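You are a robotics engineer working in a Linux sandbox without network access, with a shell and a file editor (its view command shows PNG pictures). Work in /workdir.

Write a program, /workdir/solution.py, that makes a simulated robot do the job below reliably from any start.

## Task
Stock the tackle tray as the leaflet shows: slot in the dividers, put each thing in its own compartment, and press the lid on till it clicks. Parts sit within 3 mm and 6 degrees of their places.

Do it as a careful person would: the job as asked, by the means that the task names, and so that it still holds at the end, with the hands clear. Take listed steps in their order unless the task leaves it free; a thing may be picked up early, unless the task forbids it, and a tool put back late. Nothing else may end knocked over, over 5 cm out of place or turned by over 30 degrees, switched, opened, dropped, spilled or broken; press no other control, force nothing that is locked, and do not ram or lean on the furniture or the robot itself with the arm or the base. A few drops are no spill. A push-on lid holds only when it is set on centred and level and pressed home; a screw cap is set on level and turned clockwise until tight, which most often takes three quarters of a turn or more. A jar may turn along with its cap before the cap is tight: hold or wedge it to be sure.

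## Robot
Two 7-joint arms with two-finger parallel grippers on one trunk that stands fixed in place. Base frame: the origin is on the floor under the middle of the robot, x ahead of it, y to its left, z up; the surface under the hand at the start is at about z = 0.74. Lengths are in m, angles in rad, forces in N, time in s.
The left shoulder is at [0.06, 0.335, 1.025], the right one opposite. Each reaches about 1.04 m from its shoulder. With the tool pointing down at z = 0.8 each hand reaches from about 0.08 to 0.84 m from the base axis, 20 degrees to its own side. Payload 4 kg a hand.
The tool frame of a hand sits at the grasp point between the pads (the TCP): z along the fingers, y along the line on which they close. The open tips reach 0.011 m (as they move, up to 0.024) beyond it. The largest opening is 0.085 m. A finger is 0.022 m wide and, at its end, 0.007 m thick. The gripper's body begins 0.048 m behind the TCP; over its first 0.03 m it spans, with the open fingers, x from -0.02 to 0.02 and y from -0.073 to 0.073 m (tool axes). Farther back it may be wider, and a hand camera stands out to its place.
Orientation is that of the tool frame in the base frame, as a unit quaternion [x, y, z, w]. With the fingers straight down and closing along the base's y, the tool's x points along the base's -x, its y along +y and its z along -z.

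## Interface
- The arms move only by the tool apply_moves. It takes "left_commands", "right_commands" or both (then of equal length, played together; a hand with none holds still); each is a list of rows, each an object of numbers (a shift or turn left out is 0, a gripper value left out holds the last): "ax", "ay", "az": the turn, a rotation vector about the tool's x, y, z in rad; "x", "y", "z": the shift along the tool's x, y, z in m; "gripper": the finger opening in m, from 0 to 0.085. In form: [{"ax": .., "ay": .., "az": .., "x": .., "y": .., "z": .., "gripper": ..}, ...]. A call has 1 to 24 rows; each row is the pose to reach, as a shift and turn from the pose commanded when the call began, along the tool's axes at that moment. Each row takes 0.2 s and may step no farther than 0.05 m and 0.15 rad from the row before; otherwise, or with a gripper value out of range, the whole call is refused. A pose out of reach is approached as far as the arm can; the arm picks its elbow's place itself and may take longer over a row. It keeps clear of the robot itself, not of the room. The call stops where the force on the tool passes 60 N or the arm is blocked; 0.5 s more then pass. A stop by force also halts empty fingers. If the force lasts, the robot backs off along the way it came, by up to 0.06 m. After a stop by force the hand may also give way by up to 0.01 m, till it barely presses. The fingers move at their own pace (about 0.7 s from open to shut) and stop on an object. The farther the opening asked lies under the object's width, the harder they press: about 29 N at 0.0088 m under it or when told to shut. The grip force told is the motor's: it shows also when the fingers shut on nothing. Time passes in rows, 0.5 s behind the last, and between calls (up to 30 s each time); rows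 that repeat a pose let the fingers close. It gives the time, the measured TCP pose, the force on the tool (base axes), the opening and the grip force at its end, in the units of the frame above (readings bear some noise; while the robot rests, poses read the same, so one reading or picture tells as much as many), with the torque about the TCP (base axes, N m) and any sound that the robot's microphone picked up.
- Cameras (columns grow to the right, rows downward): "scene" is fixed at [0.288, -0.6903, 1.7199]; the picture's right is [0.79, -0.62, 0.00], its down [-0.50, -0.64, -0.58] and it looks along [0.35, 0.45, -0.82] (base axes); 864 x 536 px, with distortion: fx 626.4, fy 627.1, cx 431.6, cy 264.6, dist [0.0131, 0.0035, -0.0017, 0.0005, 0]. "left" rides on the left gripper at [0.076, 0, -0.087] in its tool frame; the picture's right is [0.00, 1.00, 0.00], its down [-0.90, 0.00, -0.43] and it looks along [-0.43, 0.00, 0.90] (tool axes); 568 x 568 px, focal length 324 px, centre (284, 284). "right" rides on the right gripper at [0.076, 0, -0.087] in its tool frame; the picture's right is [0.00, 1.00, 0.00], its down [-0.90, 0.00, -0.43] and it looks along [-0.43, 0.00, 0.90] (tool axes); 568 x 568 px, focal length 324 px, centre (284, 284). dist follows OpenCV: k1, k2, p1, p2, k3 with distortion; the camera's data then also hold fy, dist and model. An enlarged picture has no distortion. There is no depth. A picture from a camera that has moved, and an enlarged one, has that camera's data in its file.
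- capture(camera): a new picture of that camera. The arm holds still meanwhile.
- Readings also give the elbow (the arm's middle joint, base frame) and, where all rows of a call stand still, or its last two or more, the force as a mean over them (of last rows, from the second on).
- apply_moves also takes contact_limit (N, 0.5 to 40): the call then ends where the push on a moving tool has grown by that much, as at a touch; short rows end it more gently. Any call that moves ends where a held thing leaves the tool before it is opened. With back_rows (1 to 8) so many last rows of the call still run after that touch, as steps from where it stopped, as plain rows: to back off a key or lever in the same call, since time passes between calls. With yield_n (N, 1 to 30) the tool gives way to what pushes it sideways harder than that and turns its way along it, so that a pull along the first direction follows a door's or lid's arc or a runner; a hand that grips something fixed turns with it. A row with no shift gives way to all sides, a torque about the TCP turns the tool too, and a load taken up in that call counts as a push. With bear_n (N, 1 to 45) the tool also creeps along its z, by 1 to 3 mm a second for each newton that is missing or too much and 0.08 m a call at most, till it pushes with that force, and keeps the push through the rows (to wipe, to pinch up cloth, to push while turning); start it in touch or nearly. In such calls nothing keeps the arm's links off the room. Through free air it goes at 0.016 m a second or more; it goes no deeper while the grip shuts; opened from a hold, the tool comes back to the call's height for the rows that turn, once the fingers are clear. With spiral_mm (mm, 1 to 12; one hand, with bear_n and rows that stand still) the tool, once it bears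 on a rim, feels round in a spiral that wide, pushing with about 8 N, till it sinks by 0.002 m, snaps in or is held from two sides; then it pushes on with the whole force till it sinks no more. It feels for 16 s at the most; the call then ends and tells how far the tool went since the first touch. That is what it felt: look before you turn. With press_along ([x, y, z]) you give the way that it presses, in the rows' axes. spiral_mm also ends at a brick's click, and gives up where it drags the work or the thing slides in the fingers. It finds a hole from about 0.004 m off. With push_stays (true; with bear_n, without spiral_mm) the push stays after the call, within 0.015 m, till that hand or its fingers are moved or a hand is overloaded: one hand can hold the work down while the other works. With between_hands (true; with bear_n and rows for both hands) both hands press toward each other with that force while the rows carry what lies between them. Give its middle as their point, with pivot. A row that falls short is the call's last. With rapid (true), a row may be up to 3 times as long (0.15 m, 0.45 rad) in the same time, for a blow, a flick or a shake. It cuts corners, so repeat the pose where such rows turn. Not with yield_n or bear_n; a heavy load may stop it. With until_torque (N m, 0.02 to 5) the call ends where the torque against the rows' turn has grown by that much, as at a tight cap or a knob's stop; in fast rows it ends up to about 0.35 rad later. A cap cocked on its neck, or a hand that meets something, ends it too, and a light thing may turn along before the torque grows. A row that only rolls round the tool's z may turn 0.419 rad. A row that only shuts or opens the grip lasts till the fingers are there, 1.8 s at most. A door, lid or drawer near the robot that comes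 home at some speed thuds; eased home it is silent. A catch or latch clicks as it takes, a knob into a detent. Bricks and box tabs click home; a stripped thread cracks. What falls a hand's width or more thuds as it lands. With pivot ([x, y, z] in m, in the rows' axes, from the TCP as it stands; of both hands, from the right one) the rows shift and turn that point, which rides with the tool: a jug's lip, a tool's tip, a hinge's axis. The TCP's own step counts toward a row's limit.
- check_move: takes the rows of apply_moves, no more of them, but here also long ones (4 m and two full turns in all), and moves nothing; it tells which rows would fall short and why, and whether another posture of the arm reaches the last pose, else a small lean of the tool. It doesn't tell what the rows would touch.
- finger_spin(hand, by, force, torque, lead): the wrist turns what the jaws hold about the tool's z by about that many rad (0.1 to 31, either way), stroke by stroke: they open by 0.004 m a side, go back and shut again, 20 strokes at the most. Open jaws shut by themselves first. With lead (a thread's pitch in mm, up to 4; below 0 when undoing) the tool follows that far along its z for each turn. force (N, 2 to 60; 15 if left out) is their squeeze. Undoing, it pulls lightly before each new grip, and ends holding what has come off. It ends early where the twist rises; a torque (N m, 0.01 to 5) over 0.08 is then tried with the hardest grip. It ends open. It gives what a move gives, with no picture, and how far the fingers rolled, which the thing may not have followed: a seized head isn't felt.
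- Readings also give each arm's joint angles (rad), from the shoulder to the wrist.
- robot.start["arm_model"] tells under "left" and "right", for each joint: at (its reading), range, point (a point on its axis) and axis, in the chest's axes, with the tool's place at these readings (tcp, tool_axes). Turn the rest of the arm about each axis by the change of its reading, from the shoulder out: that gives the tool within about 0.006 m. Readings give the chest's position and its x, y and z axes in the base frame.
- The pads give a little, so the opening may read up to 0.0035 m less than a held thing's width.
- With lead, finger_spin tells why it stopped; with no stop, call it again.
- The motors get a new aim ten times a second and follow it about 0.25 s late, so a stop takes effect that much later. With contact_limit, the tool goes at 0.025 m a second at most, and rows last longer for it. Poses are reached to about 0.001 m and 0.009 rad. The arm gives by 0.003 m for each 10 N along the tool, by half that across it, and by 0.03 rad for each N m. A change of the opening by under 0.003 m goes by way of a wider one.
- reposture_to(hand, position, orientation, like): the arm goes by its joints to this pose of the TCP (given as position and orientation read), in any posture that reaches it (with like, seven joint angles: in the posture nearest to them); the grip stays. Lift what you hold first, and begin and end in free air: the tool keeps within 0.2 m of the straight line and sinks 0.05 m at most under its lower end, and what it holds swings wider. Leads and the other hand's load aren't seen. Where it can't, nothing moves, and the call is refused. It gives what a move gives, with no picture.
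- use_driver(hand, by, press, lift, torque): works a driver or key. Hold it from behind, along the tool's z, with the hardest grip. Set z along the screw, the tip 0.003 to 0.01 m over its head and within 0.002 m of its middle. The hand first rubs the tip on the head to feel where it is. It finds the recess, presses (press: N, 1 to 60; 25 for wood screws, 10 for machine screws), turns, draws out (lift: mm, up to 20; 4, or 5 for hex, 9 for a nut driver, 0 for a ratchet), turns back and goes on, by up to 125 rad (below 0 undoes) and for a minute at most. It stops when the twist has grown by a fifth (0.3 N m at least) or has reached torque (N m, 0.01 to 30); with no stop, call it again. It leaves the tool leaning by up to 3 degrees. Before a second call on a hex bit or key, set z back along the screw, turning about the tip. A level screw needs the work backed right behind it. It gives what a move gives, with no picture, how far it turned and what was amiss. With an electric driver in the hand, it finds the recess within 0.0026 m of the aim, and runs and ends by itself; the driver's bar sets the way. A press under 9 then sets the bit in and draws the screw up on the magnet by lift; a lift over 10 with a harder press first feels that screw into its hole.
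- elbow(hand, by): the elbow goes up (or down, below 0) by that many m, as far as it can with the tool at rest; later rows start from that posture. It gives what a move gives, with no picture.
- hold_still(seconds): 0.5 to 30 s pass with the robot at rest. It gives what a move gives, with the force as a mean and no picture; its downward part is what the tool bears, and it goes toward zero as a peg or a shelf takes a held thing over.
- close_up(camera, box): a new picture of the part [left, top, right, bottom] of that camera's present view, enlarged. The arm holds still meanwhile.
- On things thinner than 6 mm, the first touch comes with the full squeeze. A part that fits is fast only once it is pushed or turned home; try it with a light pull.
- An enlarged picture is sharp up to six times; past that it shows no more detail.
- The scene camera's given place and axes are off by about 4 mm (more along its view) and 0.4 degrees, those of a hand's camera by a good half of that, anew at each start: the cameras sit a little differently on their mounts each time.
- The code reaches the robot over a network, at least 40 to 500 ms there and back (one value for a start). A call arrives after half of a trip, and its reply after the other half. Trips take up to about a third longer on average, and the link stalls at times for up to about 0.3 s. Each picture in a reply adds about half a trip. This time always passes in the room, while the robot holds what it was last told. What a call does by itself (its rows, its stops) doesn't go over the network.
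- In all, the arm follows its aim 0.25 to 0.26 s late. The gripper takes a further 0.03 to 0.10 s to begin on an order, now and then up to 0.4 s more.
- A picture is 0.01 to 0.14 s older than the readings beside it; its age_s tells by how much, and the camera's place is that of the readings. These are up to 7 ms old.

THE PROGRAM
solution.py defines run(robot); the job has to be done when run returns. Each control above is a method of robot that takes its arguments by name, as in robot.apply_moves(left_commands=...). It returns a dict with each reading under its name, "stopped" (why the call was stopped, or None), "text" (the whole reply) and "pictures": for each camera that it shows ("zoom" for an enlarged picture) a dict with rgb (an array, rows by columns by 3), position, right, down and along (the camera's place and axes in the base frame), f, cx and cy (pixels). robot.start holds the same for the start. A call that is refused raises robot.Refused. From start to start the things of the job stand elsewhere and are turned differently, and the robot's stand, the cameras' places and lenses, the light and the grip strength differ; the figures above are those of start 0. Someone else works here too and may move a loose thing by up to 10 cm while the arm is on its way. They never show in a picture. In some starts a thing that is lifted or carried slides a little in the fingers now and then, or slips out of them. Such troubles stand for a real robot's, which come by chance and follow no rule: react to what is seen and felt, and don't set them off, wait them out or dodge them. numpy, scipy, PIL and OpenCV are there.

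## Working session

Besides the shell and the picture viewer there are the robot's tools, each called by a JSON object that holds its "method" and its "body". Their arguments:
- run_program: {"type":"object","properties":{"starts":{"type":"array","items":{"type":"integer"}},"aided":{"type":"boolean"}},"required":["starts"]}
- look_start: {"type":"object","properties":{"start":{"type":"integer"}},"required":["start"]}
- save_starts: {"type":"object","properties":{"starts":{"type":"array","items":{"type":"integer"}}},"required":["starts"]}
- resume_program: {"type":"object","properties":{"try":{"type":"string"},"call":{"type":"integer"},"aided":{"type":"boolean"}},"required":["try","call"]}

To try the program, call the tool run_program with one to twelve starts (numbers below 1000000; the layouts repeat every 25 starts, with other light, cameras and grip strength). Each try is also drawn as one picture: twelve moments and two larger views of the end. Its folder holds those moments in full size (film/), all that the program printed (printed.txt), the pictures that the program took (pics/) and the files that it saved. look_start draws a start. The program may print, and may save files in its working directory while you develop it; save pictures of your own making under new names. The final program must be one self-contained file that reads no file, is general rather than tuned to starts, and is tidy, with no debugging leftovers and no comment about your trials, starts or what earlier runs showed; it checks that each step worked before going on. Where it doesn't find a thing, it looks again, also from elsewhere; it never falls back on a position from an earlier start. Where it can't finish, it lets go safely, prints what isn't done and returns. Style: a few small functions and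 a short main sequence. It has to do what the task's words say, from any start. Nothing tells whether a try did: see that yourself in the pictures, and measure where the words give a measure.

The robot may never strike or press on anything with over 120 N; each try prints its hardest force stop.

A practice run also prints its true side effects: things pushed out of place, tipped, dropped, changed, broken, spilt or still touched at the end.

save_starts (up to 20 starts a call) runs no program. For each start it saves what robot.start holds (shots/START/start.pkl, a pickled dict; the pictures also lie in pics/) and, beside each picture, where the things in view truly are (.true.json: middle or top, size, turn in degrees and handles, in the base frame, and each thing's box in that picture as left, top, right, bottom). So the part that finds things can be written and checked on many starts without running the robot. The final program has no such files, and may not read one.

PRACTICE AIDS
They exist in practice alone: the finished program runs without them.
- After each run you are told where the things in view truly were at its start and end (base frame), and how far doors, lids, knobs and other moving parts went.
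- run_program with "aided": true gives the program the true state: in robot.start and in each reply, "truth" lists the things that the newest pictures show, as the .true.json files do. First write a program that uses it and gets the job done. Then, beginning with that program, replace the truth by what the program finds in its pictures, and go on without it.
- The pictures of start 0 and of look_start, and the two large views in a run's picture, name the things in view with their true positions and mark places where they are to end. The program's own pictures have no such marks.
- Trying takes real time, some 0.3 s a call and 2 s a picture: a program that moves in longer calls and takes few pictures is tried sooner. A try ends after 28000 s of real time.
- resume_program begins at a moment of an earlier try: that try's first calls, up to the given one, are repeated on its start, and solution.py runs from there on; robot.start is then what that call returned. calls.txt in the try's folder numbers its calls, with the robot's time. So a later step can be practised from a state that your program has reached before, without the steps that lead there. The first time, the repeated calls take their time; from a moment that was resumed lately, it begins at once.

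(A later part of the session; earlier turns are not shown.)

```bash
cd /workdir && cat src/f_move.py
```

```text
# ---------------------------------------------------------------- moving the tackle

LANE_GAP = 0.028                  # the widest opening at which the fingers go freely into a lane
ALLEY = TRAY_HALF + 0.028         # how far from the tray's middle things are carried round it


class Relief:
    """Heights of all that a hand has to clear when it moves one thing."""

    def __init__(self, tackle, thing):
        tray, self.grid = tackle.bench.tray, tackle.grid
        ground = self.grid.fill(tackle.ground.copy(), placed(tray, TRAY_RIM), RIM)
        for other in {thing, *tackle.things}:
            if other is thing or other.houses(tray, thing.pose):
                self.grid.fill(ground, placed(tray, other.compartment), FLOOR)
        for ribs in placed(tray, RIBS):
            self.grid.fill(ground, ribs, RIM)
        self.solid = np.maximum(ground, tackle.heights(set(tackle.things) - {thing}))
        self.roomy = morph(np.maximum(self.solid, tackle.clutter * np.float32(MAT + 0.012)), cv2.MORPH_DILATE, 11)

    def overlap(self, poses, gap):
        """How far the hand would have to rise to clear what is solid, and to have room to spare."""
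        boxes = np.array(hand_boxes(gap))
        parts = [(boxes[:, None] + boxes[:, :, None]) / 2, np.linspace(boxes[2:4, ::2], boxes[2:4, 1::2], 7),
                 np.linspace(boxes[:2, 1::4], boxes[:2, 3::4], 5), np.linspace(boxes[2:4, 1::4], boxes[2:4, 3::4], 9)]
        points = np.unique(np.concatenate([part.reshape(-1, 3) for part in parts]).round(4), axis=0)
        points = points @ poses[:, :3, :3].transpose(0, 2, 1) + poses[:, None, :3, 3]
        return [np.maximum((self.grid.read(heights, points) - points[..., 2]).max(1) + 0.0012, 0) for heights in (self.solid, self.roomy)]

    def sweep(self, poses, gap, width):
        """The same for fingers that shut from the gap to that width."""
        return np.max([self.overlap(poses, step) for step in np.linspace(gap, width, 2 + int((gap - width) / 0.015))], axis=0)

    def distances(self):
        """From either shoulder to each cell."""
        return np.array([np.linalg.norm((self.grid.points(0) - shoulder)[..., :2], axis=2) for shoulder in SHOULDER.values()])

    def way_out(self, thing):
        """The short, unobstructed way along the ground that gives a thing the most room, within reach."""
        corners = placed(thing.pose, thing.shape.hull)
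        free = self.roomy < corners[:, 2].min() + 0.006
        room = self.grid.cell * (np.minimum(ndimage.distance_transform_edt(free), 30) - 5 * ndimage.distance_transform_edt(~free))
        merit = room - 2 * np.maximum(self.distances().min(0) - 0.8, 0)
        return max(np.pad(0.025 * COMPASS, ((0, 0), (0, 1))),
                   key=lambda way: sum(self.grid.read(merit, corners + part * way).sum() for part in (0.3, 0.6, 1)))

    def free_spot(self):
        """A point of the mat with room round it, in reach of both arms."""
        points = self.grid.points(MAT)
        room = ndimage.distance_transform_edt(abs(self.roomy - MAT) < 0.001) * self.grid.cell
        stretch = self.distances().max(0)
        merit = np.minimum(room, 0.07) - 0.02 * stretch - 2 * np.maximum(stretch - 0.68, 0)
        return points[np.unravel_index(merit.argmax(), merit.shape)]


@dataclass
class Move:
    cost: float
    arm: Arm
    gap: float
    pick: np.ndarray
    put: np.ndarray


def attitudes(heading):
    """Tool axes for headings all round, with every lean across and along the fingers."""
    angles = itertools.product(heading + np.arange(24) * np.pi / 12, np.linspace(-0.45, 0.45, 19), np.linspace(-1, 1, 21))
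    return Rotation.from_euler("ZXY", list(angles)).as_matrix() @ attitude(0)


def awkwardness(arm, poses):
    return 2 * poses[:, 2, 0] ** 2 + 5 * poses[:, 2, 1] ** 2 + 20 * np.maximum(arm.stretch(poses) - 0.7, 0)


def grasps(arm, relief, shape, point, axes, gap):
    """The tool poses that can straddle a shape's grip point, raised clear of what lies around, and their costs."""
    poses = pinch(point + shape.depth * axes[:, :, 2], axes, shape.width)
    poses = poses[arm.serves(poses)]
    lift, roomy = relief.sweep(poses, gap, shape.width)
    poses[:, 2, 3] += lift
    loss = (lift[:, None] * abs(poses[:, 2, :3]) / [0.01, 0.003, shape.depth]).max(1)      # of the pads' hold on the point
    costs = 5 * loss ** 2 + np.minimum(roomy - lift, 0.015) / 0.006 + awkwardness(arm, poses) + 0.02 * arm.roll(poses) ** 2
    return poses[loss < 0.9], costs[loss < 0.9]


def picks(bench, arm, relief, thing):
    """The ways for an arm to take a thing: tool poses, costs and openings, cheapest first."""
    shape, point, found = thing.shape, thing.grip, []
    axis, gaps = thing.pose[:3, 2 if shape.round else 0], shape.width + np.array([0.004, 0.008, 0.014] + [0.026, 0.044] * (not shape.round))
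    if bench.in_tray(thing.pose):
        aside = between(bench.tray, frame(point))[0]
        point = point + np.clip(LANE * round(aside / LANE) - aside, -0.002, 0.002) * bench.tray[:3, 0]
        gaps[0] = min(gaps[0], max(LANE_GAP, shape.opening - 0.002))
    axes = attitudes(bearing(axis if abs(axis[2]) < 0.998 else bench.tray[:, 0]))
    body = (placed(thing.pose, skin(shape.hull, 150)[:, :3]) - point) @ axes
    breadth = 2 * (abs(body[..., 1]) * (abs(body[..., 0]) < 0.012)).max(1)       # of what comes between the fingers
    for gap in gaps:
        square = (abs(axes[:, :, 1] @ axis) < 0.07) | (breadth < gap - 0.005) & (not shape.round)
        poses, costs = grasps(arm, relief, shape, point, axes[square], gap)
        costs += 0.008 / max(gap - shape.width, 0.004) + 35 * (gap - shape.width) + 12 * abs(poses[:, :3, 1] @ axis)
        costs += sum(2 * ((poses * old)[:, :3, :3].sum((1, 2)) > 2.5) for old in thing.botched)
        found.append((poses, costs, np.full(len(costs), gap)))
    poses, costs, gaps = map(np.concatenate, zip(*found))
    best = np.argsort(costs)[:1500]
    return poses[best], costs[best], gaps[best]


def moves_into_tray(arm, relief, thing, place, poses, costs, gaps):
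    """The best ways to lay the thing straight into its place, the fingers closing across the lane."""
    holds = np.linalg.inv(thing.pose) @ poses
    for side in (1, -1):
        spin = wrap(side * np.pi / 2 - bearing(holds[:, :, 1]))
        puts = place @ frame(axes=turn(spin[:, None] * Z)) @ holds
        fits = arm.serves(puts) & (relief.overlap(puts, min(thing.shape.width, 0.024))[0] < 0.003)
        total = costs + 10 * awkwardness(arm, puts) + 0.5 * (puts[:, 1, 0] * arm.shoulder[1] < 0)
        total = np.where(fits & (thing.shape.round | (abs(spin) < 0.07)), total, np.inf)
        best = total.argmin()
        yield Move(total[best], arm, gaps[best], poses[best], puts[best])


def moves_onto_mat(arm, relief, thing, spot, poses, costs, gaps):
    """The best way to lay the thing on the free spot, as near to right way up as one move can bring it."""
    shape = thing.shape
    point = spot + (shape.grip[2] - shape.hull[:, 2].min()) * Z
    puts, put_costs = grasps(arm, relief, shape, point, attitudes(0), shape.width + 0.006)
    length = np.ptp(shape.hull[:, 0])
    beds = point + np.linspace(-0.6, 0.6, 7)[:, None, None] * length * unit(np.cross(Z, puts[:, :3, 1]))
    put_costs += 4 * (abs(relief.grid.read(relief.roomy, beds) - MAT) > 0.001).sum(0)
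    held = np.linalg.inv(poses) @ thing.pose
    ahead, aside, up = (held[:, :3, k] @ puts[:, 2, :3].T for k in range(3))
    if shape.round:
        amiss = 15 * np.arctan2(np.hypot(ahead, aside), up)
    else:
        pitch = np.arctan2(abs(ahead), np.hypot(aside, up))
        amiss = 15 * np.arctan2(abs(aside), up) + 17 * pitch + 1 - held[:, :3, 0] @ puts[:, 1, :3].T
    total = costs[:, None] + put_costs + amiss + 2 * thing.moves + 3
    if total.size:
        pick, put = np.unravel_index(total.argmin(), total.shape)
        rise = max(MAT - foot(shape, puts[put] @ held[pick]), -0.003)
        yield Move(total.min(), arm, gaps[pick], poses[pick], shifted(puts[put], rise * Z))


def moves_for(bench, relief, thing, spot=None):
    for arm in (bench.left, bench.right):
        ways = picks(bench, arm, relief, thing)
        if len(ways[0]):
            yield from moves_into_tray(arm, relief, thing, bench.tray @ thing.place, *ways)
            if spot is not None:
                yield from moves_onto_mat(arm, relief, thing, spot, *ways)


def plan(tackle, thing):
    """The cheapest move that brings the thing into its place or nearer to that, if there is any."""
    bench, relief = tackle.bench, Relief(tackle, thing)
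    spot = relief.free_spot()
    handy = replace(thing, pose=frame(spot - thing.shape.hull[:, 2].min() * Z, thing.place[:3, :3]))
    onward = min([30] + [move.cost for move in moves_for(bench, relief, handy)])       # saved by going straight in
    moves = [replace(move, cost=move.cost - onward * bench.in_tray(move.put)) for move in moves_for(bench, relief, thing, spot)]
    print('  plan',[(m.arm.side[0],round(float(m.cost),1)) for m in moves],'spot',spot,round(onward,1))
    return min((move for move in moves if move.cost < np.inf), key=lambda move: move.cost, default=None)


def track(views, thing, expected, leeway):
    """The thing's pose near the expected one, and how well it agrees with the views."""
    def prior(poses):
        steps = np.linalg.inv(expected) @ poses
        steps = np.c_[steps[:, :3, 3], Rotation.from_matrix(steps[:, :3, :3]).as_rotvec()] / leeway
        return 0.03 * np.log1p(steps ** 2).sum(1)

    poses = np.r_[expected[None], jiggled(expected[None], 2 * np.array(leeway), 300)]
    pose, agreement = search(views, thing.shape, thing.colour, poses, leeway, prior, 20)
    print('  track',[v.n for v in views],between(expected,pose)*[1e3,1e3,1e3,57.3,57.3,57.3],agreement.ravel());note('track',thing.name,views,pose)
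    return pose, agreement.mean()


def pick_up(bench, thing, move, width):
    """Take the thing, after a last look from just above it; gives its pose in the tool's frame."""
    arm, inside = move.arm, bench.in_tray(thing.pose)
    bench.make_way(arm, thing.pose[:3, 3])
    hover, near = (move.pick @ frame(-short * Z) for short in (0.045 if inside else 0.03, 0.008))
    arm.travel(hover, gap=move.gap)
    arm.home_in(hover)
    if not inside:
        pose, agreement = track([arm.snap()], thing, thing.pose, [0.002] * 3 + [0.03] * 3)
        if (agreement < 0.35 or apart(pose, thing.pose)[0] > 0.004) and not thing.doubted:
            thing.doubted = True
            raise Trouble(f"the {thing.name} has moved")
    elif arm.feel(near):
        arm.home_in(near)
    thing.doubted = False
    arm.take(move.pick, width, flat=thing.shape is PLATE and width > 0.01)
    print('  took',round(arm.gap*1e3,1),between(move.pick,arm.pose)*1e3,arm.force)
    return centred(np.linalg.inv(arm.pose) @ thing.pose)


def centred(held):
    """The pads draw what they hold to the middle between them."""
    return shifted(held, -held[1, 3] * Y)


def aim_at_place(bench, thing, move, held):
    """Measure how the thing sits in the fingers; gives the tool pose that lays it in its place."""
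    arm = move.arm
    views = bench.two_views(arm, (arm.pose @ held)[:3, 3], 0.15)
    pose, _ = track(views, thing, arm.pose @ held, [0.003] * 3 + [0.06] * 3)
    held, place = centred(np.linalg.inv(arm.pose) @ pose), bench.tray @ thing.place
    laid = move.put @ held
    amiss = swing(laid[:3, 2], Z) if thing.shape.round else turn_of(place @ np.linalg.inv(laid))
    put = move.put @ frame(axes=turn(np.clip(amiss @ move.put[:3, :3], [-0.02, -0.2, -0.1], [0.02, 0.2, 0.1])))
    put = shifted(put, (place - put @ held)[:3, 3])
    if thing.shape is POT:        # the fingers cannot follow it down, so it drops the last bit
        put[2, 3] = RIM + tip_length(arm.gap) - 0.004
    return put


def bring_round(bench, arm, thing, goal):
    """Carry a thing round the tray and in by its own lane, not over the other compartments."""
    start, (x, y) = arm.aim, between(bench.tray, arm.aim)[:2]
    if thing.lane < 0:
        corners = [(-ALLEY[0], ALLEY[1])] * int(x > -ALLEY[0] and y > TRAY_HALF[1]) + [(-ALLEY[0], thing.place[1, 3])]
    else:
        corners = [(-ALLEY[0], ALLEY[1])] * int(x < 0 and y < TRAY_HALF[1]) + [(thing.place[0, 3], ALLEY[1])]
    if bench.in_tray(start) or x > -TRAY_HALF[0] and y < TRAY_HALF[1]:
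        return arm.travel(goal)
    points = np.r_[start[None, :3, 3], placed(bench.tray, np.pad(corners, ((0, 0), (0, 1)))), goal[None, :3, 3]] * [1, 1, 0]
    run = np.r_[0, np.cumsum(np.linalg.norm(np.diff(points, axis=0), axis=1))]
    angles = arm.angles(start) + np.outer(np.minimum(run / run[-2], 1), arm.angles(goal) - arm.angles(start))
    route = [frame(point + (TRAVEL - 0.015) * Z, attitude(angle[0], angle[1:])) for point, angle in zip(points, angles)]
    arm.move(*map(arm.eased, route), goal)


def lay_in_tray(bench, thing, move, held):
    arm = move.arm
    bring_round(bench, arm, thing, shifted(move.put, 0.052 * Z))
    for _ in range(3):
        put = aim_at_place(bench, thing, move, held)
        arm.move(shifted(put, 0.045 * Z), pace=0.005)
        arm.home_in(shifted(put, 0.045 * Z), 0.0005)
        if arm.lower(put, -0.004) < 0.006:
            arm.home_in(shifted(put, 0.004 * Z))
            arm.lower(put, 0.002)
        print('  laid',(arm.pose-put)[:3,3]*1e3,arm.force,round(arm.gap*1e3,1),extra(arm))
        if (arm.pose - put)[2, 3] < 0.006:
            thing.pose = bench.tray @ thing.place
            return arm.release(thing.shape.opening)
        arm.move(shifted(arm.aim, (put[2, 3] + 0.052 - arm.aim[2, 3]) * Z), pace=0.008)
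    raise Trouble(f"the {thing.name} does not go down into its compartment")


def lay_on_mat(bench, thing, move, held):
    arm = move.arm
    bench.make_way(arm, move.put[:3, 3])
    arm.travel(shifted(move.put, 0.02 * Z))
    if arm.lower(move.put, 0.008) > 0.01:
        raise Trouble("something lies in the way on the mat")
    print('  staged',(arm.pose-move.put)[:3,3]*1e3,arm.force,round(arm.gap*1e3,1))
    thing.pose = arm.pose @ held
    arm.release(arm.gap + 0.009)


def carry(bench, thing, move, width):
    thing.botched += (move.pick,)
    held = pick_up(bench, thing, move, width)
    try:
        (lay_in_tray if bench.in_tray(move.put) else lay_on_mat)(bench, thing, move, held)
    except Slip:
        thing.pose = move.arm.pose @ held
        thing.pose[2, 3] = MAT + 0.01
        raise
    thing.botched = ()


def press_and_draw(arm, pose, gap, strokes):
    """Set the finger tips on a thing's back, at that pose of the tool, and lead it through (shift, turn) from there."""
    arm.travel(shifted(pose, 0.025 * Z), gap=gap)
    arm.home_in(shifted(pose, 0.025 * Z))
    arm.feel(shifted(pose, -0.012 * Z), limit=2, pace=0.002)
    touch = arm.pose
    print('  drag',arm.side,gap,att(pose),len(strokes),strokes[-1][0]*1e3,round(np.degrees(strokes[-1][1]),1),(arm.pose-pose)[:3,3]*1e3,arm.force)
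    if (touch - pose)[2, 3] < 0.006:
        for way, angle in strokes:
            arm.slide(shifted(spun(touch, angle), way))
    arm.move(arm.eased(shifted(arm.aim, 0.04 * Z)), pace=0.008, rest=0)


def way_to(thing, point, target):
    """How far a point of the thing has to go, and the thing to turn, for it to lie along the target."""
    angle = 0 if thing.shape.round else wrap(2 * (bearing(target[:, 0]) - bearing(thing.pose[:, 0]))) / 2
    return (target[:3, 3] + turn(angle * Z) @ (point - thing.pose[:3, 3]) - point) * [1, 1, 0], angle


def drag(tackle, thing, host):
    """Draw a thing into the host's place, or with no host into the open, between the finger tips if there is room."""
    shape, arm, relief, ways = thing.shape, tackle.bench.arm_for(thing.grip), Relief(tackle, thing), []
    top = np.r_[thing.grip[:2], placed(thing.pose, shape.hull)[:, 2].max()]
    way, angle = way_to(thing, top, tackle.bench.tray @ host.place if host else shifted(thing.pose, relief.way_out(thing)))
    axis = np.cross(Z, unit(way)) if shape.round else thing.pose[:3, 0]
    axes = attitudes(bearing(tackle.bench.tray[:, 0] if shape.round else axis))
    breadth = 0.004 if shape is PLATE and abs(thing.pose[2, 2]) < 0.99 else np.ptp(shape.hull[:, 1])
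    for gap, offset in [(share * breadth, 0) for share in (0.7, 0.5, 0.3)] + [(0, offset) for offset in (0, 0.003, 0.006)]:
        poses = pinch(top + offset * unit(way) - low_corner(axes), axes, gap)
        poses = poses[arm.serves(poses) & (abs(poses[:, 2, 1]) < 0.25)]
        costs = np.dot((1000, 200), relief.overlap(poses, gap)) + 10 * awkwardness(arm, poses) + 3 * abs(poses[:, :3, 1] @ axis)
        ways += zip(costs + 100 * (offset - gap) + 0.02 * arm.roll(poses) ** 2, poses, itertools.repeat(gap))
    if not ways:
        raise Trouble(f"the {thing.name} is out of reach")
    press_and_draw(arm, *min(ways, key=lambda way: way[0])[1:], [(way, angle)])


def shunt(bench, lure, host):
    """Work a lure away from a lane's wall in strokes to and fro; drawn straight sideways, it would roll."""
    arm, target, gap = bench.arm_for(lure.grip), bench.tray @ host.place, 0.012
    crest = placed(lure.pose, 0.006 * X) + lure.shape.hull[:, 2].max() * Z
    way, angle = way_to(lure, crest, target)
    along, aside = target[:3, :2].T * (way @ target[:3, :2])[:, None]
    strokes = [(along + k / 6 * aside + 0.008 * (-1) ** k * target[:3, 0], k / 6 * angle) for k in range(1, 7)]
    axes = arm.eased(frame(crest + 0.04 * Z, attitude(bearing(bench.tray[:, 0]) - angle)))[:3, :3]
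    press_and_draw(arm, pinch(crest + 0.25 * aside, axes, gap), gap, strokes + [(way, angle)])


def advance(tackle, thing, patience):
    """Look at a thing and make one move with it, unless it is in its place or a move costs more than the patience."""
    bench = tackle.bench
    if thing.pose is None or not tackle.inspect(thing):
        return tackle.seek(thing)
    host = next((other for other in tackle.things if other.houses(bench.tray, thing.pose)), None)
    thing.measure(bench.tray)
    if host is thing: print('  error',round(thing.error[0]*1e3,1),round(np.degrees(thing.error[1]),1),between(bench.tray@thing.place,thing.pose)*[1e3,1e3,1e3,57.3,57.3,57.3])
    if host is thing and ((thing.error < 0.85 * TOLERANCE).all() or thing.corrections > 7):
        thing.done = True
        return
    thing.corrections += host is thing
    move = plan(tackle, thing)
    thing.waits = not bench.in_tray(thing.pose) and (move.cost if move else np.inf) > patience
    if thing.waits:
        return
    thing.moves += 1
    lies_flat = host is thing and thing.pose[2, 2] > np.cos(0.85 * TOLERANCE[1]) and thing.error[1] < np.pi / 2
    if move and (thing.shape is SINKER or not lies_flat):
        print('  move',move.arm.side,round(move.cost,1),round(move.gap,3),'pick',att(move.pick),'put',att(move.put))
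        carry(bench, thing, move, thing.shape.width)
    elif host and not thing.shape.round and abs(between(bench.tray @ host.place, frame(thing.grip))[1]) > 0.008:
        shunt(bench, thing, host)
    else:
        drag(tackle, thing, host)


def stow(tackle, thing, patience):
    """Work on one thing until it is in its place or had better wait for more room."""
    thing.waits = False
    for spent in range(10):
        if thing.done or thing.waits or thing.searches > 6:
            return
        print(thing.name,patience,spent,'t',round(max(tackle.bench.left.reply['t'],tackle.bench.right.reply['t'])),clock())
        tackle.bench.attempt(advance, tackle, thing, patience - 2 * spent, tries=1)


def stock(tackle):
    """Bring the things into their places, the easy ones first. After any mishap, look them all over again."""
    bench = tackle.bench
    if not bench.attempt(tackle.chart):
        return
    for _ in range(3):
        mishaps = bench.mishaps
        for thing in tackle.things:
            thing.done = False
        for patience, thing in itertools.product((12, 27, np.inf), reversed(tackle.things)):
            stow(tackle, thing, patience)
        if bench.mishaps == mishaps:
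            return
```

{"method": "run_program", "body": {"starts": [225,226,227,228,230,231,233,235,236,240,242,248]}}

```text
start 225: the program ran to its end; ended at 1721 s after 781 calls; force stops 0; side effects: none; picture: runs/046_start225/film.png
truly, at the start (base frame, m): divider middle [0.52, -0.004, 0.767], turned 0.0 degrees; divider middle [0.52, -0.04, 0.767], turned 0.0 degrees; divider middle [0.52, -0.076, 0.767], turned 0.0 degrees; divider middle [0.52, -0.112, 0.767], turned 0.0 degrees; divider middle [0.52, -0.148, 0.767], turned 0.0 degrees; divider middle [0.52, -0.184, 0.767], turned 0.0 degrees; divider middle [0.52, -0.22, 0.767], turned 0.0 degrees; divider middle [0.52, -0.256, 0.767], turned 0.0 degrees; blue minnow lure middle [0.773, 0.104, 0.758], turned 105.0 degrees; pink minnow lure middle [0.587, 0.156, 0.758], turned 27.0 degrees; red crankbait middle [0.594, 0.288, 0.749], turned -25.0 degrees; yellow crankbait middle [0.487, 0.293, 0.749], turned 1.0 degrees; green crankbait middle [0.713, 0.263, 0.759], turned -68.0 degrees; round bobber middle [0.467, 0.144, 0.766], turned 32.0 degrees; round bobber middle [0.622, 0.047, 0.766], turned -171.0 degrees; bell sinker middle [0.545, 0.069, 0.762], turned 113.0 degrees
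truly, at the end (base frame, m): divider middle [0.623, -0.038, 0.771], turned 0.0 degrees; divider middle [0.622, -0.083, 0.771], turned 0.0 degrees; divider middle [0.684, -0.083, 0.771], turned -1.0 degrees; divider middle [0.623, -0.128, 0.771], turned 0.0 degrees; divider middle [0.744, -0.129, 0.771], turned 0.0 degrees; divider middle [0.622, -0.173, 0.771], turned 0.0 degrees; divider middle [0.683, -0.173, 0.771], turned -1.0 degrees; divider middle [0.622, -0.217, 0.771], turned 0.0 degrees; blue minnow lure middle [0.773, 0.104, 0.758], turned 105.0 degrees; pink minnow lure middle [0.571, 0.11, 0.758], turned -119.0 degrees; red crankbait middle [0.679, -0.047, 0.763], turned -104.0 degrees; yellow crankbait middle [0.487, 0.293, 0.749], turned 1.0 degrees; green crankbait middle [0.493, 0.083, 0.759], turned -89.0 degrees; round bobber middle [0.623, -0.06, 0.77], turned -154.0 degrees; round bobber middle [0.622, 0.047, 0.766], turned -171.0 degrees; bell sinker middle [0.611, -0.159, 0.763], turned -61.0 degrees

start 226: the program ran to its end; ended at 1781 s after 853 calls; force stops 0; side effects: lure tray is still touched; picture: runs/046_start226/film.png
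truly, at the start (base frame, m): divider middle [0.57, -0.054, 0.767], turned 0.0 degrees; divider middle [0.57, -0.09, 0.767], turned 0.0 degrees; divider middle [0.57, -0.126, 0.767], turned 0.0 degrees; divider middle [0.57, -0.162, 0.767], turned 0.0 degrees; divider middle [0.57, -0.198, 0.767], turned 0.0 degrees; divider middle [0.57, -0.234, 0.767], turned 0.0 degrees; divider middle [0.57, -0.27, 0.767], turned 0.0 degrees; divider middle [0.57, -0.306, 0.767], turned 0.0 degrees; blue minnow lure middle [0.852, 0.137, 0.758], turned 94.0 degrees; pink minnow lure middle [0.812, 0.041, 0.758], turned 157.0 degrees; red crankbait middle [0.671, 0.149, 0.759], turned 65.0 degrees; yellow crankbait middle [0.685, 0.035, 0.759], turned 0.0 degrees; green crankbait middle [0.919, 0.092, 0.749], turned 84.0 degrees; round bobber middle [0.564, 0.199, 0.766], turned -153.0 degrees; round bobber middle [0.551, 0.249, 0.756], turned 178.0 degrees; bell sinker middle [0.535, 0.004, 0.762], turned 165.0 degrees
truly, at the end (base frame, m): divider middle [0.675, -0.095, 0.771], turned 0.0 degrees; divider middle [0.676, -0.14, 0.771], turned 0.0 degrees; divider middle [0.736, -0.14, 0.771], turned 0.0 degrees; divider middle [0.676, -0.184, 0.771], turned 0.0 degrees; divider middle [0.675, -0.229, 0.771], turned 0.0 degrees; divider middle [0.736, -0.229, 0.771], turned 0.0 degrees; divider middle [0.676, -0.274, 0.771], turned 0.0 degrees; pink minnow lure middle [0.812, 0.041, 0.758], turned 157.0 degrees; red crankbait middle [0.737, -0.093, 0.763], turned -90.0 degrees; yellow crankbait middle [0.685, 0.035, 0.759], turned 0.0 degrees; round bobber middle [0.676, -0.117, 0.77], turned 41.0 degrees; round bobber middle [0.551, 0.249, 0.756], turned 178.0 degrees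; bell sinker middle [0.535, 0.004, 0.762], turned 165.0 degrees; bell sinker middle [0.675, -0.207, 0.766], turned -75.0 degrees; split shot pot middle [0.593, 0.134, 0.761], turned 41.0 degrees; swivel pot middle [0.675, -0.295, 0.77], turned -85.0 degrees

start 227: the program ran to its end; ended at 1765 s after 805 calls; force stops 0; side effects: none; picture: runs/046_start227/film.png
truly, at the start (base frame, m): divider middle [0.57, -0.104, 0.767], turned 0.0 degrees; divider middle [0.57, -0.14, 0.767], turned 0.0 degrees; divider middle [0.57, -0.176, 0.767], turned 0.0 degrees; divider middle [0.57, -0.212, 0.767], turned 0.0 degrees; divider middle [0.57, -0.248, 0.767], turned 0.0 degrees; divider middle [0.57, -0.284, 0.767], turned 0.0 degrees; divider middle [0.57, -0.32, 0.767], turned 0.0 degrees; divider middle [0.57, -0.356, 0.767], turned 0.0 degrees; blue minnow lure middle [0.874, 0.081, 0.755], turned -163.0 degrees; pink minnow lure middle [0.813, -0.025, 0.758], turned 8.0 degrees; red crankbait middle [0.619, 0.213, 0.749], turned 61.0 degrees; yellow crankbait middle [0.532, -0.048, 0.759], turned 168.0 degrees; green crankbait middle [0.608, -0.055, 0.759], turned 78.0 degrees; round bobber middle [0.619, 0.051, 0.766], turned 85.0 degrees; round bobber middle [0.81, 0.035, 0.766], turned -64.0 degrees; bell sinker middle [0.913, 0.027, 0.752], turned 52.0 degrees
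truly, at the end (base frame, m): divider middle [0.792, -0.225, 0.771], turned 0.0 degrees; divider middle [0.671, -0.271, 0.771], turned 0.0 degrees; divider middle [0.732, -0.271, 0.771], turned 1.0 degrees; divider middle [0.671, -0.316, 0.771], turned 0.0 degrees; blue minnow lure middle [0.793, -0.158, 0.762], turned -92.0 degrees; pink minnow lure middle [0.558, -0.006, 0.758], turned -59.0 degrees; red crankbait middle [0.618, 0.031, 0.759], turned -121.0 degrees; yellow crankbait middle [0.532, -0.048, 0.759], turned 168.0 degrees; green crankbait middle [0.608, -0.055, 0.759], turned 78.0 degrees; round bobber middle [0.81, 0.035, 0.766], turned -64.0 degrees; bell sinker middle [0.672, -0.203, 0.763], turned -57.0 degrees; bell sinker middle [0.539, 0.163, 0.762], turned 40.0 degrees; swivel pot middle [0.679, 0.166, 0.761], turned 73.0 degrees; tray lid middle [0.697, -0.613, 0.763], turned -73.0 degrees; sorting board middle [0.685, -0.23, 0.751], turned -90.0 degrees; tackle tray middle [0.731, -0.226, 0.77], turned -90.0 degrees

start 228: the program ran to its end; ended at 1778 s after 807 calls; force stops 0; side effects: none; picture: runs/046_start228/film.png
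truly, at the start (base frame, m): divider middle [0.47, -0.004, 0.767], turned 0.0 degrees; divider middle [0.47, -0.04, 0.767], turned 0.0 degrees; divider middle [0.47, -0.076, 0.767], turned 0.0 degrees; divider middle [0.47, -0.112, 0.767], turned 0.0 degrees; divider middle [0.47, -0.148, 0.767], turned 0.0 degrees; divider middle [0.47, -0.184, 0.767], turned 0.0 degrees; divider middle [0.47, -0.22, 0.767], turned 0.0 degrees; divider middle [0.47, -0.256, 0.767], turned 0.0 degrees; blue minnow lure middle [0.736, 0.141, 0.758], turned -54.0 degrees; pink minnow lure middle [0.536, 0.072, 0.758], turned 68.0 degrees; red crankbait middle [0.627, 0.292, 0.752], turned -83.0 degrees; yellow crankbait middle [0.73, 0.259, 0.759], turned -114.0 degrees; green crankbait middle [0.539, 0.311, 0.749], turned 32.0 degrees; round bobber middle [0.415, 0.232, 0.766], turned 47.0 degrees; round bobber middle [0.47, 0.231, 0.766], turned -24.0 degrees; bell sinker middle [0.663, 0.162, 0.762], turned -12.0 degrees
truly, at the end (base frame, m): divider middle [0.574, -0.036, 0.771], turned -1.0 degrees; divider middle [0.574, -0.081, 0.771], turned -1.0 degrees; divider middle [0.635, -0.081, 0.771], turned -1.0 degrees; divider middle [0.573, -0.17, 0.771], turned -1.0 degrees; divider middle [0.573, -0.126, 0.771], turned -1.0 degrees; divider middle [0.695, -0.127, 0.771], turned -1.0 degrees; divider middle [0.634, -0.171, 0.771], turned -1.0 degrees; divider middle [0.573, -0.216, 0.771], turned -1.0 degrees; blue minnow lure middle [0.736, 0.141, 0.758], turned -54.0 degrees; pink minnow lure middle [0.694, -0.193, 0.762], turned -89.0 degrees; red crankbait middle [0.47, 0.071, 0.759], turned -89.0 degrees; yellow crankbait middle [0.647, 0.056, 0.759], turned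 32.0 degrees; green crankbait middle [0.539, 0.311, 0.749], turned 32.0 degrees; round bobber middle [0.415, 0.232, 0.766], turned 47.0 degrees; round bobber middle [0.576, -0.015, 0.767], turned -91.0 degrees; bell sinker middle [0.482, 0.315, 0.752], turned 70.0 degrees

start 230: the program ran to its end; ended at 1882 s after 769 calls; force stops 0; side effects: none; picture: runs/046_start230/film.png
truly, at the start (base frame, m): divider middle [0.52, 0.046, 0.767], turned 0.0 degrees; divider middle [0.52, 0.01, 0.767], turned 0.0 degrees; divider middle [0.52, -0.026, 0.767], turned 0.0 degrees; divider middle [0.52, -0.062, 0.767], turned 0.0 degrees; divider middle [0.52, -0.098, 0.767], turned 0.0 degrees; divider middle [0.52, -0.134, 0.767], turned 0.0 degrees; divider middle [0.52, -0.17, 0.767], turned 0.0 degrees; divider middle [0.52, -0.206, 0.767], turned 0.0 degrees; blue minnow lure middle [0.763, 0.166, 0.758], turned 85.0 degrees; pink minnow lure middle [0.662, 0.182, 0.758], turned -9.0 degrees; red crankbait middle [0.723, 0.305, 0.759], turned -62.0 degrees; yellow crankbait middle [0.865, 0.186, 0.749], turned 83.0 degrees; green crankbait middle [0.631, 0.352, 0.749], turned -151.0 degrees; round bobber middle [0.713, 0.094, 0.766], turned -23.0 degrees; round bobber middle [0.462, 0.095, 0.766], turned -79.0 degrees; bell sinker middle [0.462, 0.001, 0.762], turned -178.0 degrees
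truly, at the end (base frame, m): divider middle [0.619, -0.009, 0.771], turned 2.0 degrees; divider middle [0.62, -0.054, 0.771], turned 1.0 degrees; divider middle [0.681, -0.053, 0.771], turned 2.0 degrees; divider middle [0.621, -0.099, 0.771], turned 2.0 degrees; divider middle [0.743, -0.096, 0.771], turned 2.0 degrees; divider middle [0.623, -0.145, 0.771], turned 2.0 degrees; divider middle [0.683, -0.143, 0.771], turned 2.0 degrees; blue minnow lure middle [0.726, -0.018, 0.762], turned -85.0 degrees; pink minnow lure middle [0.744, -0.161, 0.762], turned -89.0 degrees; red crankbait middle [0.723, 0.305, 0.759], turned -62.0 degrees; yellow crankbait middle [0.865, 0.186, 0.749], turned 83.0 degrees; green crankbait middle [0.546, 0.122, 0.759], turned -122.0 degrees; round bobber middle [0.617, -0.032, 0.77], turned 173.0 degrees; round bobber middle [0.462, 0.095, 0.766], turned -79.0 degrees; bell sinker middle [0.621, 0.244, 0.762], turned -17.0 degrees; swivel pot middle [0.447, 0.332, 0.751], turned -15.0 degrees

start 231: the program ran to its end; ended at 1766 s after 742 calls; force stops 0; side effects: none; picture: runs/046_start231/film.png
truly, at the start (base frame, m): divider middle [0.47, -0.154, 0.767], turned 0.0 degrees; divider middle [0.47, -0.19, 0.767], turned 0.0 degrees; divider middle [0.47, -0.226, 0.767], turned 0.0 degrees; divider middle [0.47, -0.262, 0.767], turned 0.0 degrees; divider middle [0.47, -0.298, 0.767], turned 0.0 degrees; divider middle [0.47, -0.334, 0.767], turned 0.0 degrees; divider middle [0.47, -0.37, 0.767], turned 0.0 degrees; divider middle [0.47, -0.406, 0.767], turned 0.0 degrees; blue minnow lure middle [0.506, -0.008, 0.758], turned 17.0 degrees; pink minnow lure middle [0.747, -0.031, 0.758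], turned -13.0 degrees; red crankbait middle [0.668, -0.111, 0.759], turned 0.0 degrees; yellow crankbait middle [0.681, 0.118, 0.759], turned 101.0 degrees; green crankbait middle [0.621, 0.103, 0.759], turned -119.0 degrees; round bobber middle [0.397, 0.152, 0.756], turned -65.0 degrees; round bobber middle [0.473, 0.159, 0.756], turned 1.0 degrees; bell sinker middle [0.467, 0.043, 0.762], turned 163.0 degrees
truly, at the end (base frame, m): divider middle [0.574, -0.189, 0.771], turned 0.0 degrees; divider middle [0.573, -0.234, 0.771], turned 0.0 degrees; divider middle [0.633, -0.234, 0.771], turned 0.0 degrees; divider middle [0.573, -0.279, 0.771], turned 0.0 degrees; divider middle [0.694, -0.28, 0.771], turned 0.0 degrees; divider middle [0.573, -0.324, 0.771], turned 0.0 degrees; divider middle [0.633, -0.324, 0.771], turned 0.0 degrees; divider middle [0.573, -0.369, 0.771], turned 0.0 degrees; blue minnow lure middle [0.695, -0.21, 0.762], turned -90.0 degrees; pink minnow lure middle [0.747, -0.031, 0.758], turned -13.0 degrees; red crankbait middle [0.668, -0.111, 0.759], turned 0.0 degrees; yellow crankbait middle [0.681, 0.118, 0.759], turned 101.0 degrees; green crankbait middle [0.633, -0.368, 0.763], turned -90.0 degrees; round bobber middle [0.572, -0.212, 0.77], turned -157.0 degrees; round bobber middle [0.473, 0.159, 0.756], turned 1.0 degrees; bell sinker middle [0.467, 0.043, 0.762], turned 163.0 degrees

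start 233: the program ran to its end; ended at 1824 s after 875 calls; force stops 0; side effects: none; picture: runs/046_start233/film.png
truly, at the start (base frame, m): divider middle [0.52, -0.004, 0.767], turned 0.0 degrees; divider middle [0.52, -0.04, 0.767], turned 0.0 degrees; divider middle [0.52, -0.076, 0.767], turned 0.0 degrees; divider middle [0.52, -0.112, 0.767], turned 0.0 degrees; divider middle [0.52, -0.148, 0.767], turned 0.0 degrees; divider middle [0.52, -0.184, 0.767], turned 0.0 degrees; divider middle [0.52, -0.22, 0.767], turned 0.0 degrees; divider middle [0.52, -0.256, 0.767], turned 0.0 degrees; blue minnow lure middle [0.744, 0.098, 0.758], turned 17.0 degrees; pink minnow lure middle [0.548, 0.312, 0.748], turned 27.0 degrees; red crankbait middle [0.549, 0.09, 0.759], turned 13.0 degrees; yellow crankbait middle [0.571, 0.211, 0.759], turned -28.0 degrees; green crankbait middle [0.638, 0.274, 0.758], turned -90.0 degrees; round bobber middle [0.647, 0.131, 0.766], turned 124.0 degrees; round bobber middle [0.536, 0.146, 0.766], turned 150.0 degrees; bell sinker middle [0.707, 0.253, 0.762], turned -102.0 degrees
truly, at the end (base frame, m): divider middle [0.618, -0.05, 0.771], turned 1.0 degrees; divider middle [0.619, -0.095, 0.771], turned 1.0 degrees; divider middle [0.679, -0.094, 0.771], turned 1.0 degrees; divider middle [0.619, -0.14, 0.771], turned 1.0 degrees; divider middle [0.74, -0.139, 0.771], turned 1.0 degrees; divider middle [0.619, -0.185, 0.771], turned 1.0 degrees; divider middle [0.68, -0.184, 0.771], turned 1.0 degrees; divider middle [0.619, -0.23, 0.771], turned 1.0 degrees; blue minnow lure middle [0.742, -0.069, 0.762], turned -89.0 degrees; pink minnow lure middle [0.617, 0.053, 0.758], turned -134.0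 degrees; red crankbait middle [0.549, 0.09, 0.759], turned 13.0 degrees; green crankbait middle [0.645, 0.291, 0.752], turned -79.0 degrees; round bobber middle [0.647, 0.131, 0.766], turned 124.0 degrees; round bobber middle [0.618, -0.073, 0.768], turned -86.0 degrees; bell sinker middle [0.707, 0.253, 0.762], turned -102.0 degrees; bell sinker middle [0.605, -0.156, 0.766], turned -133.0 degrees

start 235: the program ran to its end; ended at 1827 s after 785 calls; force stops 0; side effects: minnow pink is still touched; picture: runs/046_start235/film.png
truly, at the start (base frame, m): divider middle [0.47, -0.004, 0.767], turned 0.0 degrees; divider middle [0.47, -0.04, 0.767], turned 0.0 degrees; divider middle [0.47, -0.076, 0.767], turned 0.0 degrees; divider middle [0.47, -0.112, 0.767], turned 0.0 degrees; divider middle [0.47, -0.148, 0.767], turned 0.0 degrees; divider middle [0.47, -0.184, 0.767], turned 0.0 degrees; divider middle [0.47, -0.22, 0.767], turned 0.0 degrees; divider middle [0.47, -0.256, 0.767], turned 0.0 degrees; blue minnow lure middle [0.725, 0.097, 0.758], turned 56.0 degrees; pink minnow lure middle [0.52, 0.3, 0.753], turned 91.0 degrees; red crankbait middle [0.734, 0.258, 0.759], turned 116.0 degrees; yellow crankbait middle [0.427, 0.033, 0.759], turned 180.0 degrees; green crankbait middle [0.418, 0.288, 0.749], turned -165.0 degrees; round bobber middle [0.572, 0.131, 0.766], turned 30.0 degrees; round bobber middle [0.611, 0.302, 0.753], turned 155.0 degrees; bell sinker middle [0.622, 0.101, 0.762], turned -119.0 degrees
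truly, at the end (base frame, m): divider middle [0.575, -0.048, 0.771], turned 0.0 degrees; divider middle [0.575, -0.093, 0.771], turned 0.0 degrees; divider middle [0.635, -0.093, 0.771], turned 1.0 degrees; divider middle [0.575, -0.138, 0.771], turned 0.0 degrees; divider middle [0.696, -0.137, 0.771], turned 0.0 degrees; divider middle [0.575, -0.183, 0.771], turned 1.0 degrees; divider middle [0.636, -0.183, 0.771], turned 0.0 degrees; blue minnow lure middle [0.696, -0.067, 0.762], turned -90.0 degrees; pink minnow lure middle [0.706, -0.198, 0.761], turned -90.0 degrees; red crankbait middle [0.634, -0.047, 0.763], turned -89.0 degrees; yellow crankbait middle [0.427, 0.033, 0.759], turned 180.0 degrees; green crankbait middle [0.418, 0.288, 0.749], turned -165.0 degrees; round bobber middle [0.572, 0.131, 0.766], turned 30.0 degrees; round bobber middle [0.572, -0.07, 0.767], turned 148.0 degrees; bell sinker middle [0.622, 0.101, 0.762], turned -119.0 degrees; bell sinker middle [0.574, -0.116, 0.766], turned -6.0 degrees

start 236: the program ran to its end; ended at 1749 s after 831 calls; force stops 0; side effects: none; picture: runs/046_start236/film.png
truly, at the start (base frame, m): divider middle [0.52, -0.004, 0.767], turned 0.0 degrees; divider middle [0.52, -0.04, 0.767], turned 0.0 degrees; divider middle [0.52, -0.076, 0.767], turned 0.0 degrees; divider middle [0.52, -0.112, 0.767], turned 0.0 degrees; divider middle [0.52, -0.148, 0.767], turned 0.0 degrees; divider middle [0.52, -0.184, 0.767], turned 0.0 degrees; divider middle [0.52, -0.22, 0.767], turned 0.0 degrees; divider middle [0.52, -0.256, 0.767], turned 0.0 degrees; blue minnow lure middle [0.831, 0.114, 0.753], turned 154.0 degrees; pink minnow lure middle [0.639, 0.294,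 0.748], turned -157.0 degrees; red crankbait middle [0.502, 0.307, 0.749], turned 46.0 degrees; yellow crankbait middle [0.711, 0.169, 0.759], turned 96.0 degrees; green crankbait middle [0.519, 0.087, 0.759], turned -170.0 degrees; round bobber middle [0.447, 0.316, 0.753], turned -69.0 degrees; round bobber middle [0.438, -0.014, 0.754], turned 94.0 degrees; bell sinker middle [0.772, 0.056, 0.762], turned 81.0 degrees
truly, at the end (base frame, m): divider middle [0.623, -0.037, 0.771], turned -1.0 degrees; divider middle [0.624, -0.082, 0.771], turned -1.0 degrees; divider middle [0.685, -0.082, 0.771], turned -1.0 degrees; divider middle [0.683, -0.172, 0.771], turned -1.0 degrees; divider middle [0.623, -0.127, 0.771], turned -1.0 degrees; divider middle [0.745, -0.128, 0.771], turned -1.0 degrees; divider middle [0.622, -0.171, 0.771], turned -1.0 degrees; divider middle [0.622, -0.216, 0.771], turned -1.0 degrees; blue minnow lure middle [0.832, 0.114, 0.753], turned 153.0 degrees; pink minnow lure middle [0.743, -0.194, 0.762], turned -90.0 degrees; red crankbait middle [0.685, -0.037, 0.763], turned -91.0 degrees; yellow crankbait middle [0.569, 0.045, 0.759], turned -119.0 degrees; green crankbait middle [0.519, 0.087, 0.759], turned -170.0 degrees; round bobber middle [0.622, -0.059, 0.768], turned 77.0 degrees; round bobber middle [0.438, -0.014, 0.754], turned 94.0 degrees; bell sinker middle [0.772, 0.056, 0.762], turned 81.0 degrees

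start 240: the program ran to its end; ended at 1642 s after 703 calls; force stops 0; side effects: none; picture: runs/046_start240/film.png
truly, at the start (base frame, m): divider middle [0.47, -0.154, 0.767], turned 0.0 degrees; divider middle [0.47, -0.19, 0.767], turned 0.0 degrees; divider middle [0.47, -0.226, 0.767], turned 0.0 degrees; divider middle [0.47, -0.262, 0.767], turned 0.0 degrees; divider middle [0.47, -0.298, 0.767], turned 0.0 degrees; divider middle [0.47, -0.334, 0.767], turned 0.0 degrees; divider middle [0.47, -0.37, 0.767], turned 0.0 degrees; divider middle [0.47, -0.406, 0.767], turned 0.0 degrees; blue minnow lure middle [0.727, 0.105, 0.758], turned 91.0 degrees; pink minnow lure middle [0.662, 0.053, 0.758], turned -111.0 degrees; red crankbait middle [0.508, -0.055, 0.759], turned 54.0 degrees; yellow crankbait middle [0.55, 0.144, 0.749], turned 173.0 degrees; green crankbait middle [0.777, 0.072, 0.75], turned -77.0 degrees; round bobber middle [0.552, 0.046, 0.766], turned 158.0 degrees; round bobber middle [0.395, -0.223, 0.756], turned -37.0 degrees; bell sinker middle [0.725, -0.023, 0.762], turned 88.0 degrees
truly, at the end (base frame, m): divider middle [0.575, -0.189, 0.771], turned -1.0 degrees; divider middle [0.575, -0.234, 0.771], turned -1.0 degrees; divider middle [0.635, -0.235, 0.771], turned -1.0 degrees; divider middle [0.574, -0.279, 0.771], turned -1.0 degrees; divider middle [0.695, -0.28, 0.771], turned -1.0 degrees; divider middle [0.574, -0.323, 0.771], turned -1.0 degrees; divider middle [0.634, -0.324, 0.771], turned -1.0 degrees; divider middle [0.573, -0.368, 0.771], turned -1.0 degrees; blue minnow lure middle [0.695, -0.211, 0.762], turned -90.0 degrees; pink minnow lure middle [0.662, 0.053, 0.758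], turned -111.0 degrees; red crankbait middle [0.508, -0.055, 0.759], turned 54.0 degrees; yellow crankbait middle [0.55, 0.144, 0.749], turned 173.0 degrees; green crankbait middle [0.774, 0.072, 0.749], turned -82.0 degrees; round bobber middle [0.552, 0.046, 0.766], turned 158.0 degrees; round bobber middle [0.572, -0.21, 0.768], turned 79.0 degrees; bell sinker middle [0.574, -0.257, 0.766], turned -47.0 degrees

start 242: the program ran to its end; ended at 1762 s after 751 calls; force stops 0; side effects: lure tray is still touched; picture: runs/046_start242/film.png
truly, at the start (base frame, m): divider middle [0.47, -0.104, 0.767], turned 0.0 degrees; divider middle [0.47, -0.14, 0.767], turned 0.0 degrees; divider middle [0.47, -0.176, 0.767], turned 0.0 degrees; divider middle [0.47, -0.212, 0.767], turned 0.0 degrees; divider middle [0.47, -0.248, 0.767], turned 0.0 degrees; divider middle [0.47, -0.284, 0.767], turned 0.0 degrees; divider middle [0.47, -0.32, 0.767], turned 0.0 degrees; divider middle [0.47, -0.356, 0.767], turned 0.0 degrees; blue minnow lure middle [0.773, 0.052, 0.755], turned 147.0 degrees; pink minnow lure middle [0.665, 0.067, 0.758], turned 105.0 degrees; red crankbait middle [0.597, 0.191, 0.749], turned -172.0 degrees; yellow crankbait middle [0.499, -0.037, 0.759], turned -111.0 degrees; green crankbait middle [0.541, 0.057, 0.759], turned -78.0 degrees; round bobber middle [0.447, 0.192, 0.756], turned 107.0 degrees; round bobber middle [0.739, -0.06, 0.766], turned -75.0 degrees; bell sinker middle [0.658, -0.05, 0.762], turned -130.0 degrees
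truly, at the end (base frame, m): divider middle [0.574, -0.145, 0.771], turned 1.0 degrees; divider middle [0.575, -0.19, 0.771], turned 1.0 degrees; divider middle [0.635, -0.19, 0.771], turned 1.0 degrees; divider middle [0.575, -0.236, 0.771], turned 1.0 degrees; divider middle [0.697, -0.233, 0.771], turned 1.0 degrees; divider middle [0.576, -0.28, 0.771], turned 1.0 degrees; divider middle [0.637, -0.279, 0.771], turned 1.0 degrees; divider middle [0.577, -0.325, 0.771], turned 1.0 degrees; blue minnow lure middle [0.694, -0.165, 0.762], turned -91.0 degrees; pink minnow lure middle [0.665, 0.067, 0.758], turned 105.0 degrees; red crankbait middle [0.597, 0.191, 0.749], turned -172.0 degrees; yellow crankbait middle [0.635, -0.234, 0.763], turned -89.0 degrees; green crankbait middle [0.541, 0.057, 0.759], turned -78.0 degrees; round bobber middle [0.447, 0.192, 0.756], turned 107.0 degrees; round bobber middle [0.739, -0.06, 0.766], turned -75.0 degrees; bell sinker middle [0.658, -0.05, 0.762], turned -130.0 degrees

start 248: the program ran to its end; ended at 1872 s after 787 calls; force stops 0; side effects: none; picture: runs/046_start248/film.png
truly, at the start (base frame, m): divider middle [0.47, 0.046, 0.767], turned 0.0 degrees; divider middle [0.47, 0.01, 0.767], turned 0.0 degrees; divider middle [0.47, -0.026, 0.767], turned 0.0 degrees; divider middle [0.47, -0.062, 0.767], turned 0.0 degrees; divider middle [0.47, -0.098, 0.767], turned 0.0 degrees; divider middle [0.47, -0.134, 0.767], turned 0.0 degrees; divider middle [0.47, -0.17, 0.767], turned 0.0 degrees; divider middle [0.47, -0.206, 0.767], turned 0.0 degrees; blue minnow lure middle [0.52, 0.264, 0.758], turned -176.0 degrees; pink minnow lure middle [0.698, 0.152, 0.758], turned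 2.0 degrees; red crankbait middle [0.524, 0.365, 0.749], turned 156.0 degrees; yellow crankbait middle [0.553, 0.133, 0.759], turned -24.0 degrees; green crankbait middle [0.783, 0.263, 0.75], turned 14.0 degrees; round bobber middle [0.672, 0.318, 0.766], turned 110.0 degrees; round bobber middle [0.563, 0.186, 0.766], turned -2.0 degrees; bell sinker middle [0.388, 0.005, 0.749], turned 30.0 degrees
truly, at the end (base frame, m): divider middle [0.578, 0.012, 0.771], turned -1.0 degrees; divider middle [0.578, -0.033, 0.771], turned 0.0 degrees; divider middle [0.639, -0.033, 0.771], turned -1.0 degrees; divider middle [0.577, -0.078, 0.771], turned -1.0 degrees; divider middle [0.699, -0.079, 0.771], turned -1.0 degrees; divider middle [0.577, -0.123, 0.771], turned 0.0 degrees; divider middle [0.638, -0.123, 0.771], turned 0.0 degrees; divider middle [0.576, -0.167, 0.771], turned 0.0 degrees; blue minnow lure middle [0.705, -0.011, 0.762], turned -102.0 degrees; pink minnow lure middle [0.698, -0.144, 0.762], turned -91.0 degrees; red crankbait middle [0.639, 0.013, 0.763], turned -91.0 degrees; yellow crankbait middle [0.553, 0.133, 0.759], turned -24.0 degrees; green crankbait middle [0.784, 0.263, 0.75], turned 15.0 degrees; round bobber middle [0.672, 0.318, 0.766], turned 110.0 degrees; round bobber middle [0.576, -0.01, 0.766], turned 55.0 degrees; bell sinker middle [0.562, -0.101, 0.766], turned -140.0 degrees
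```

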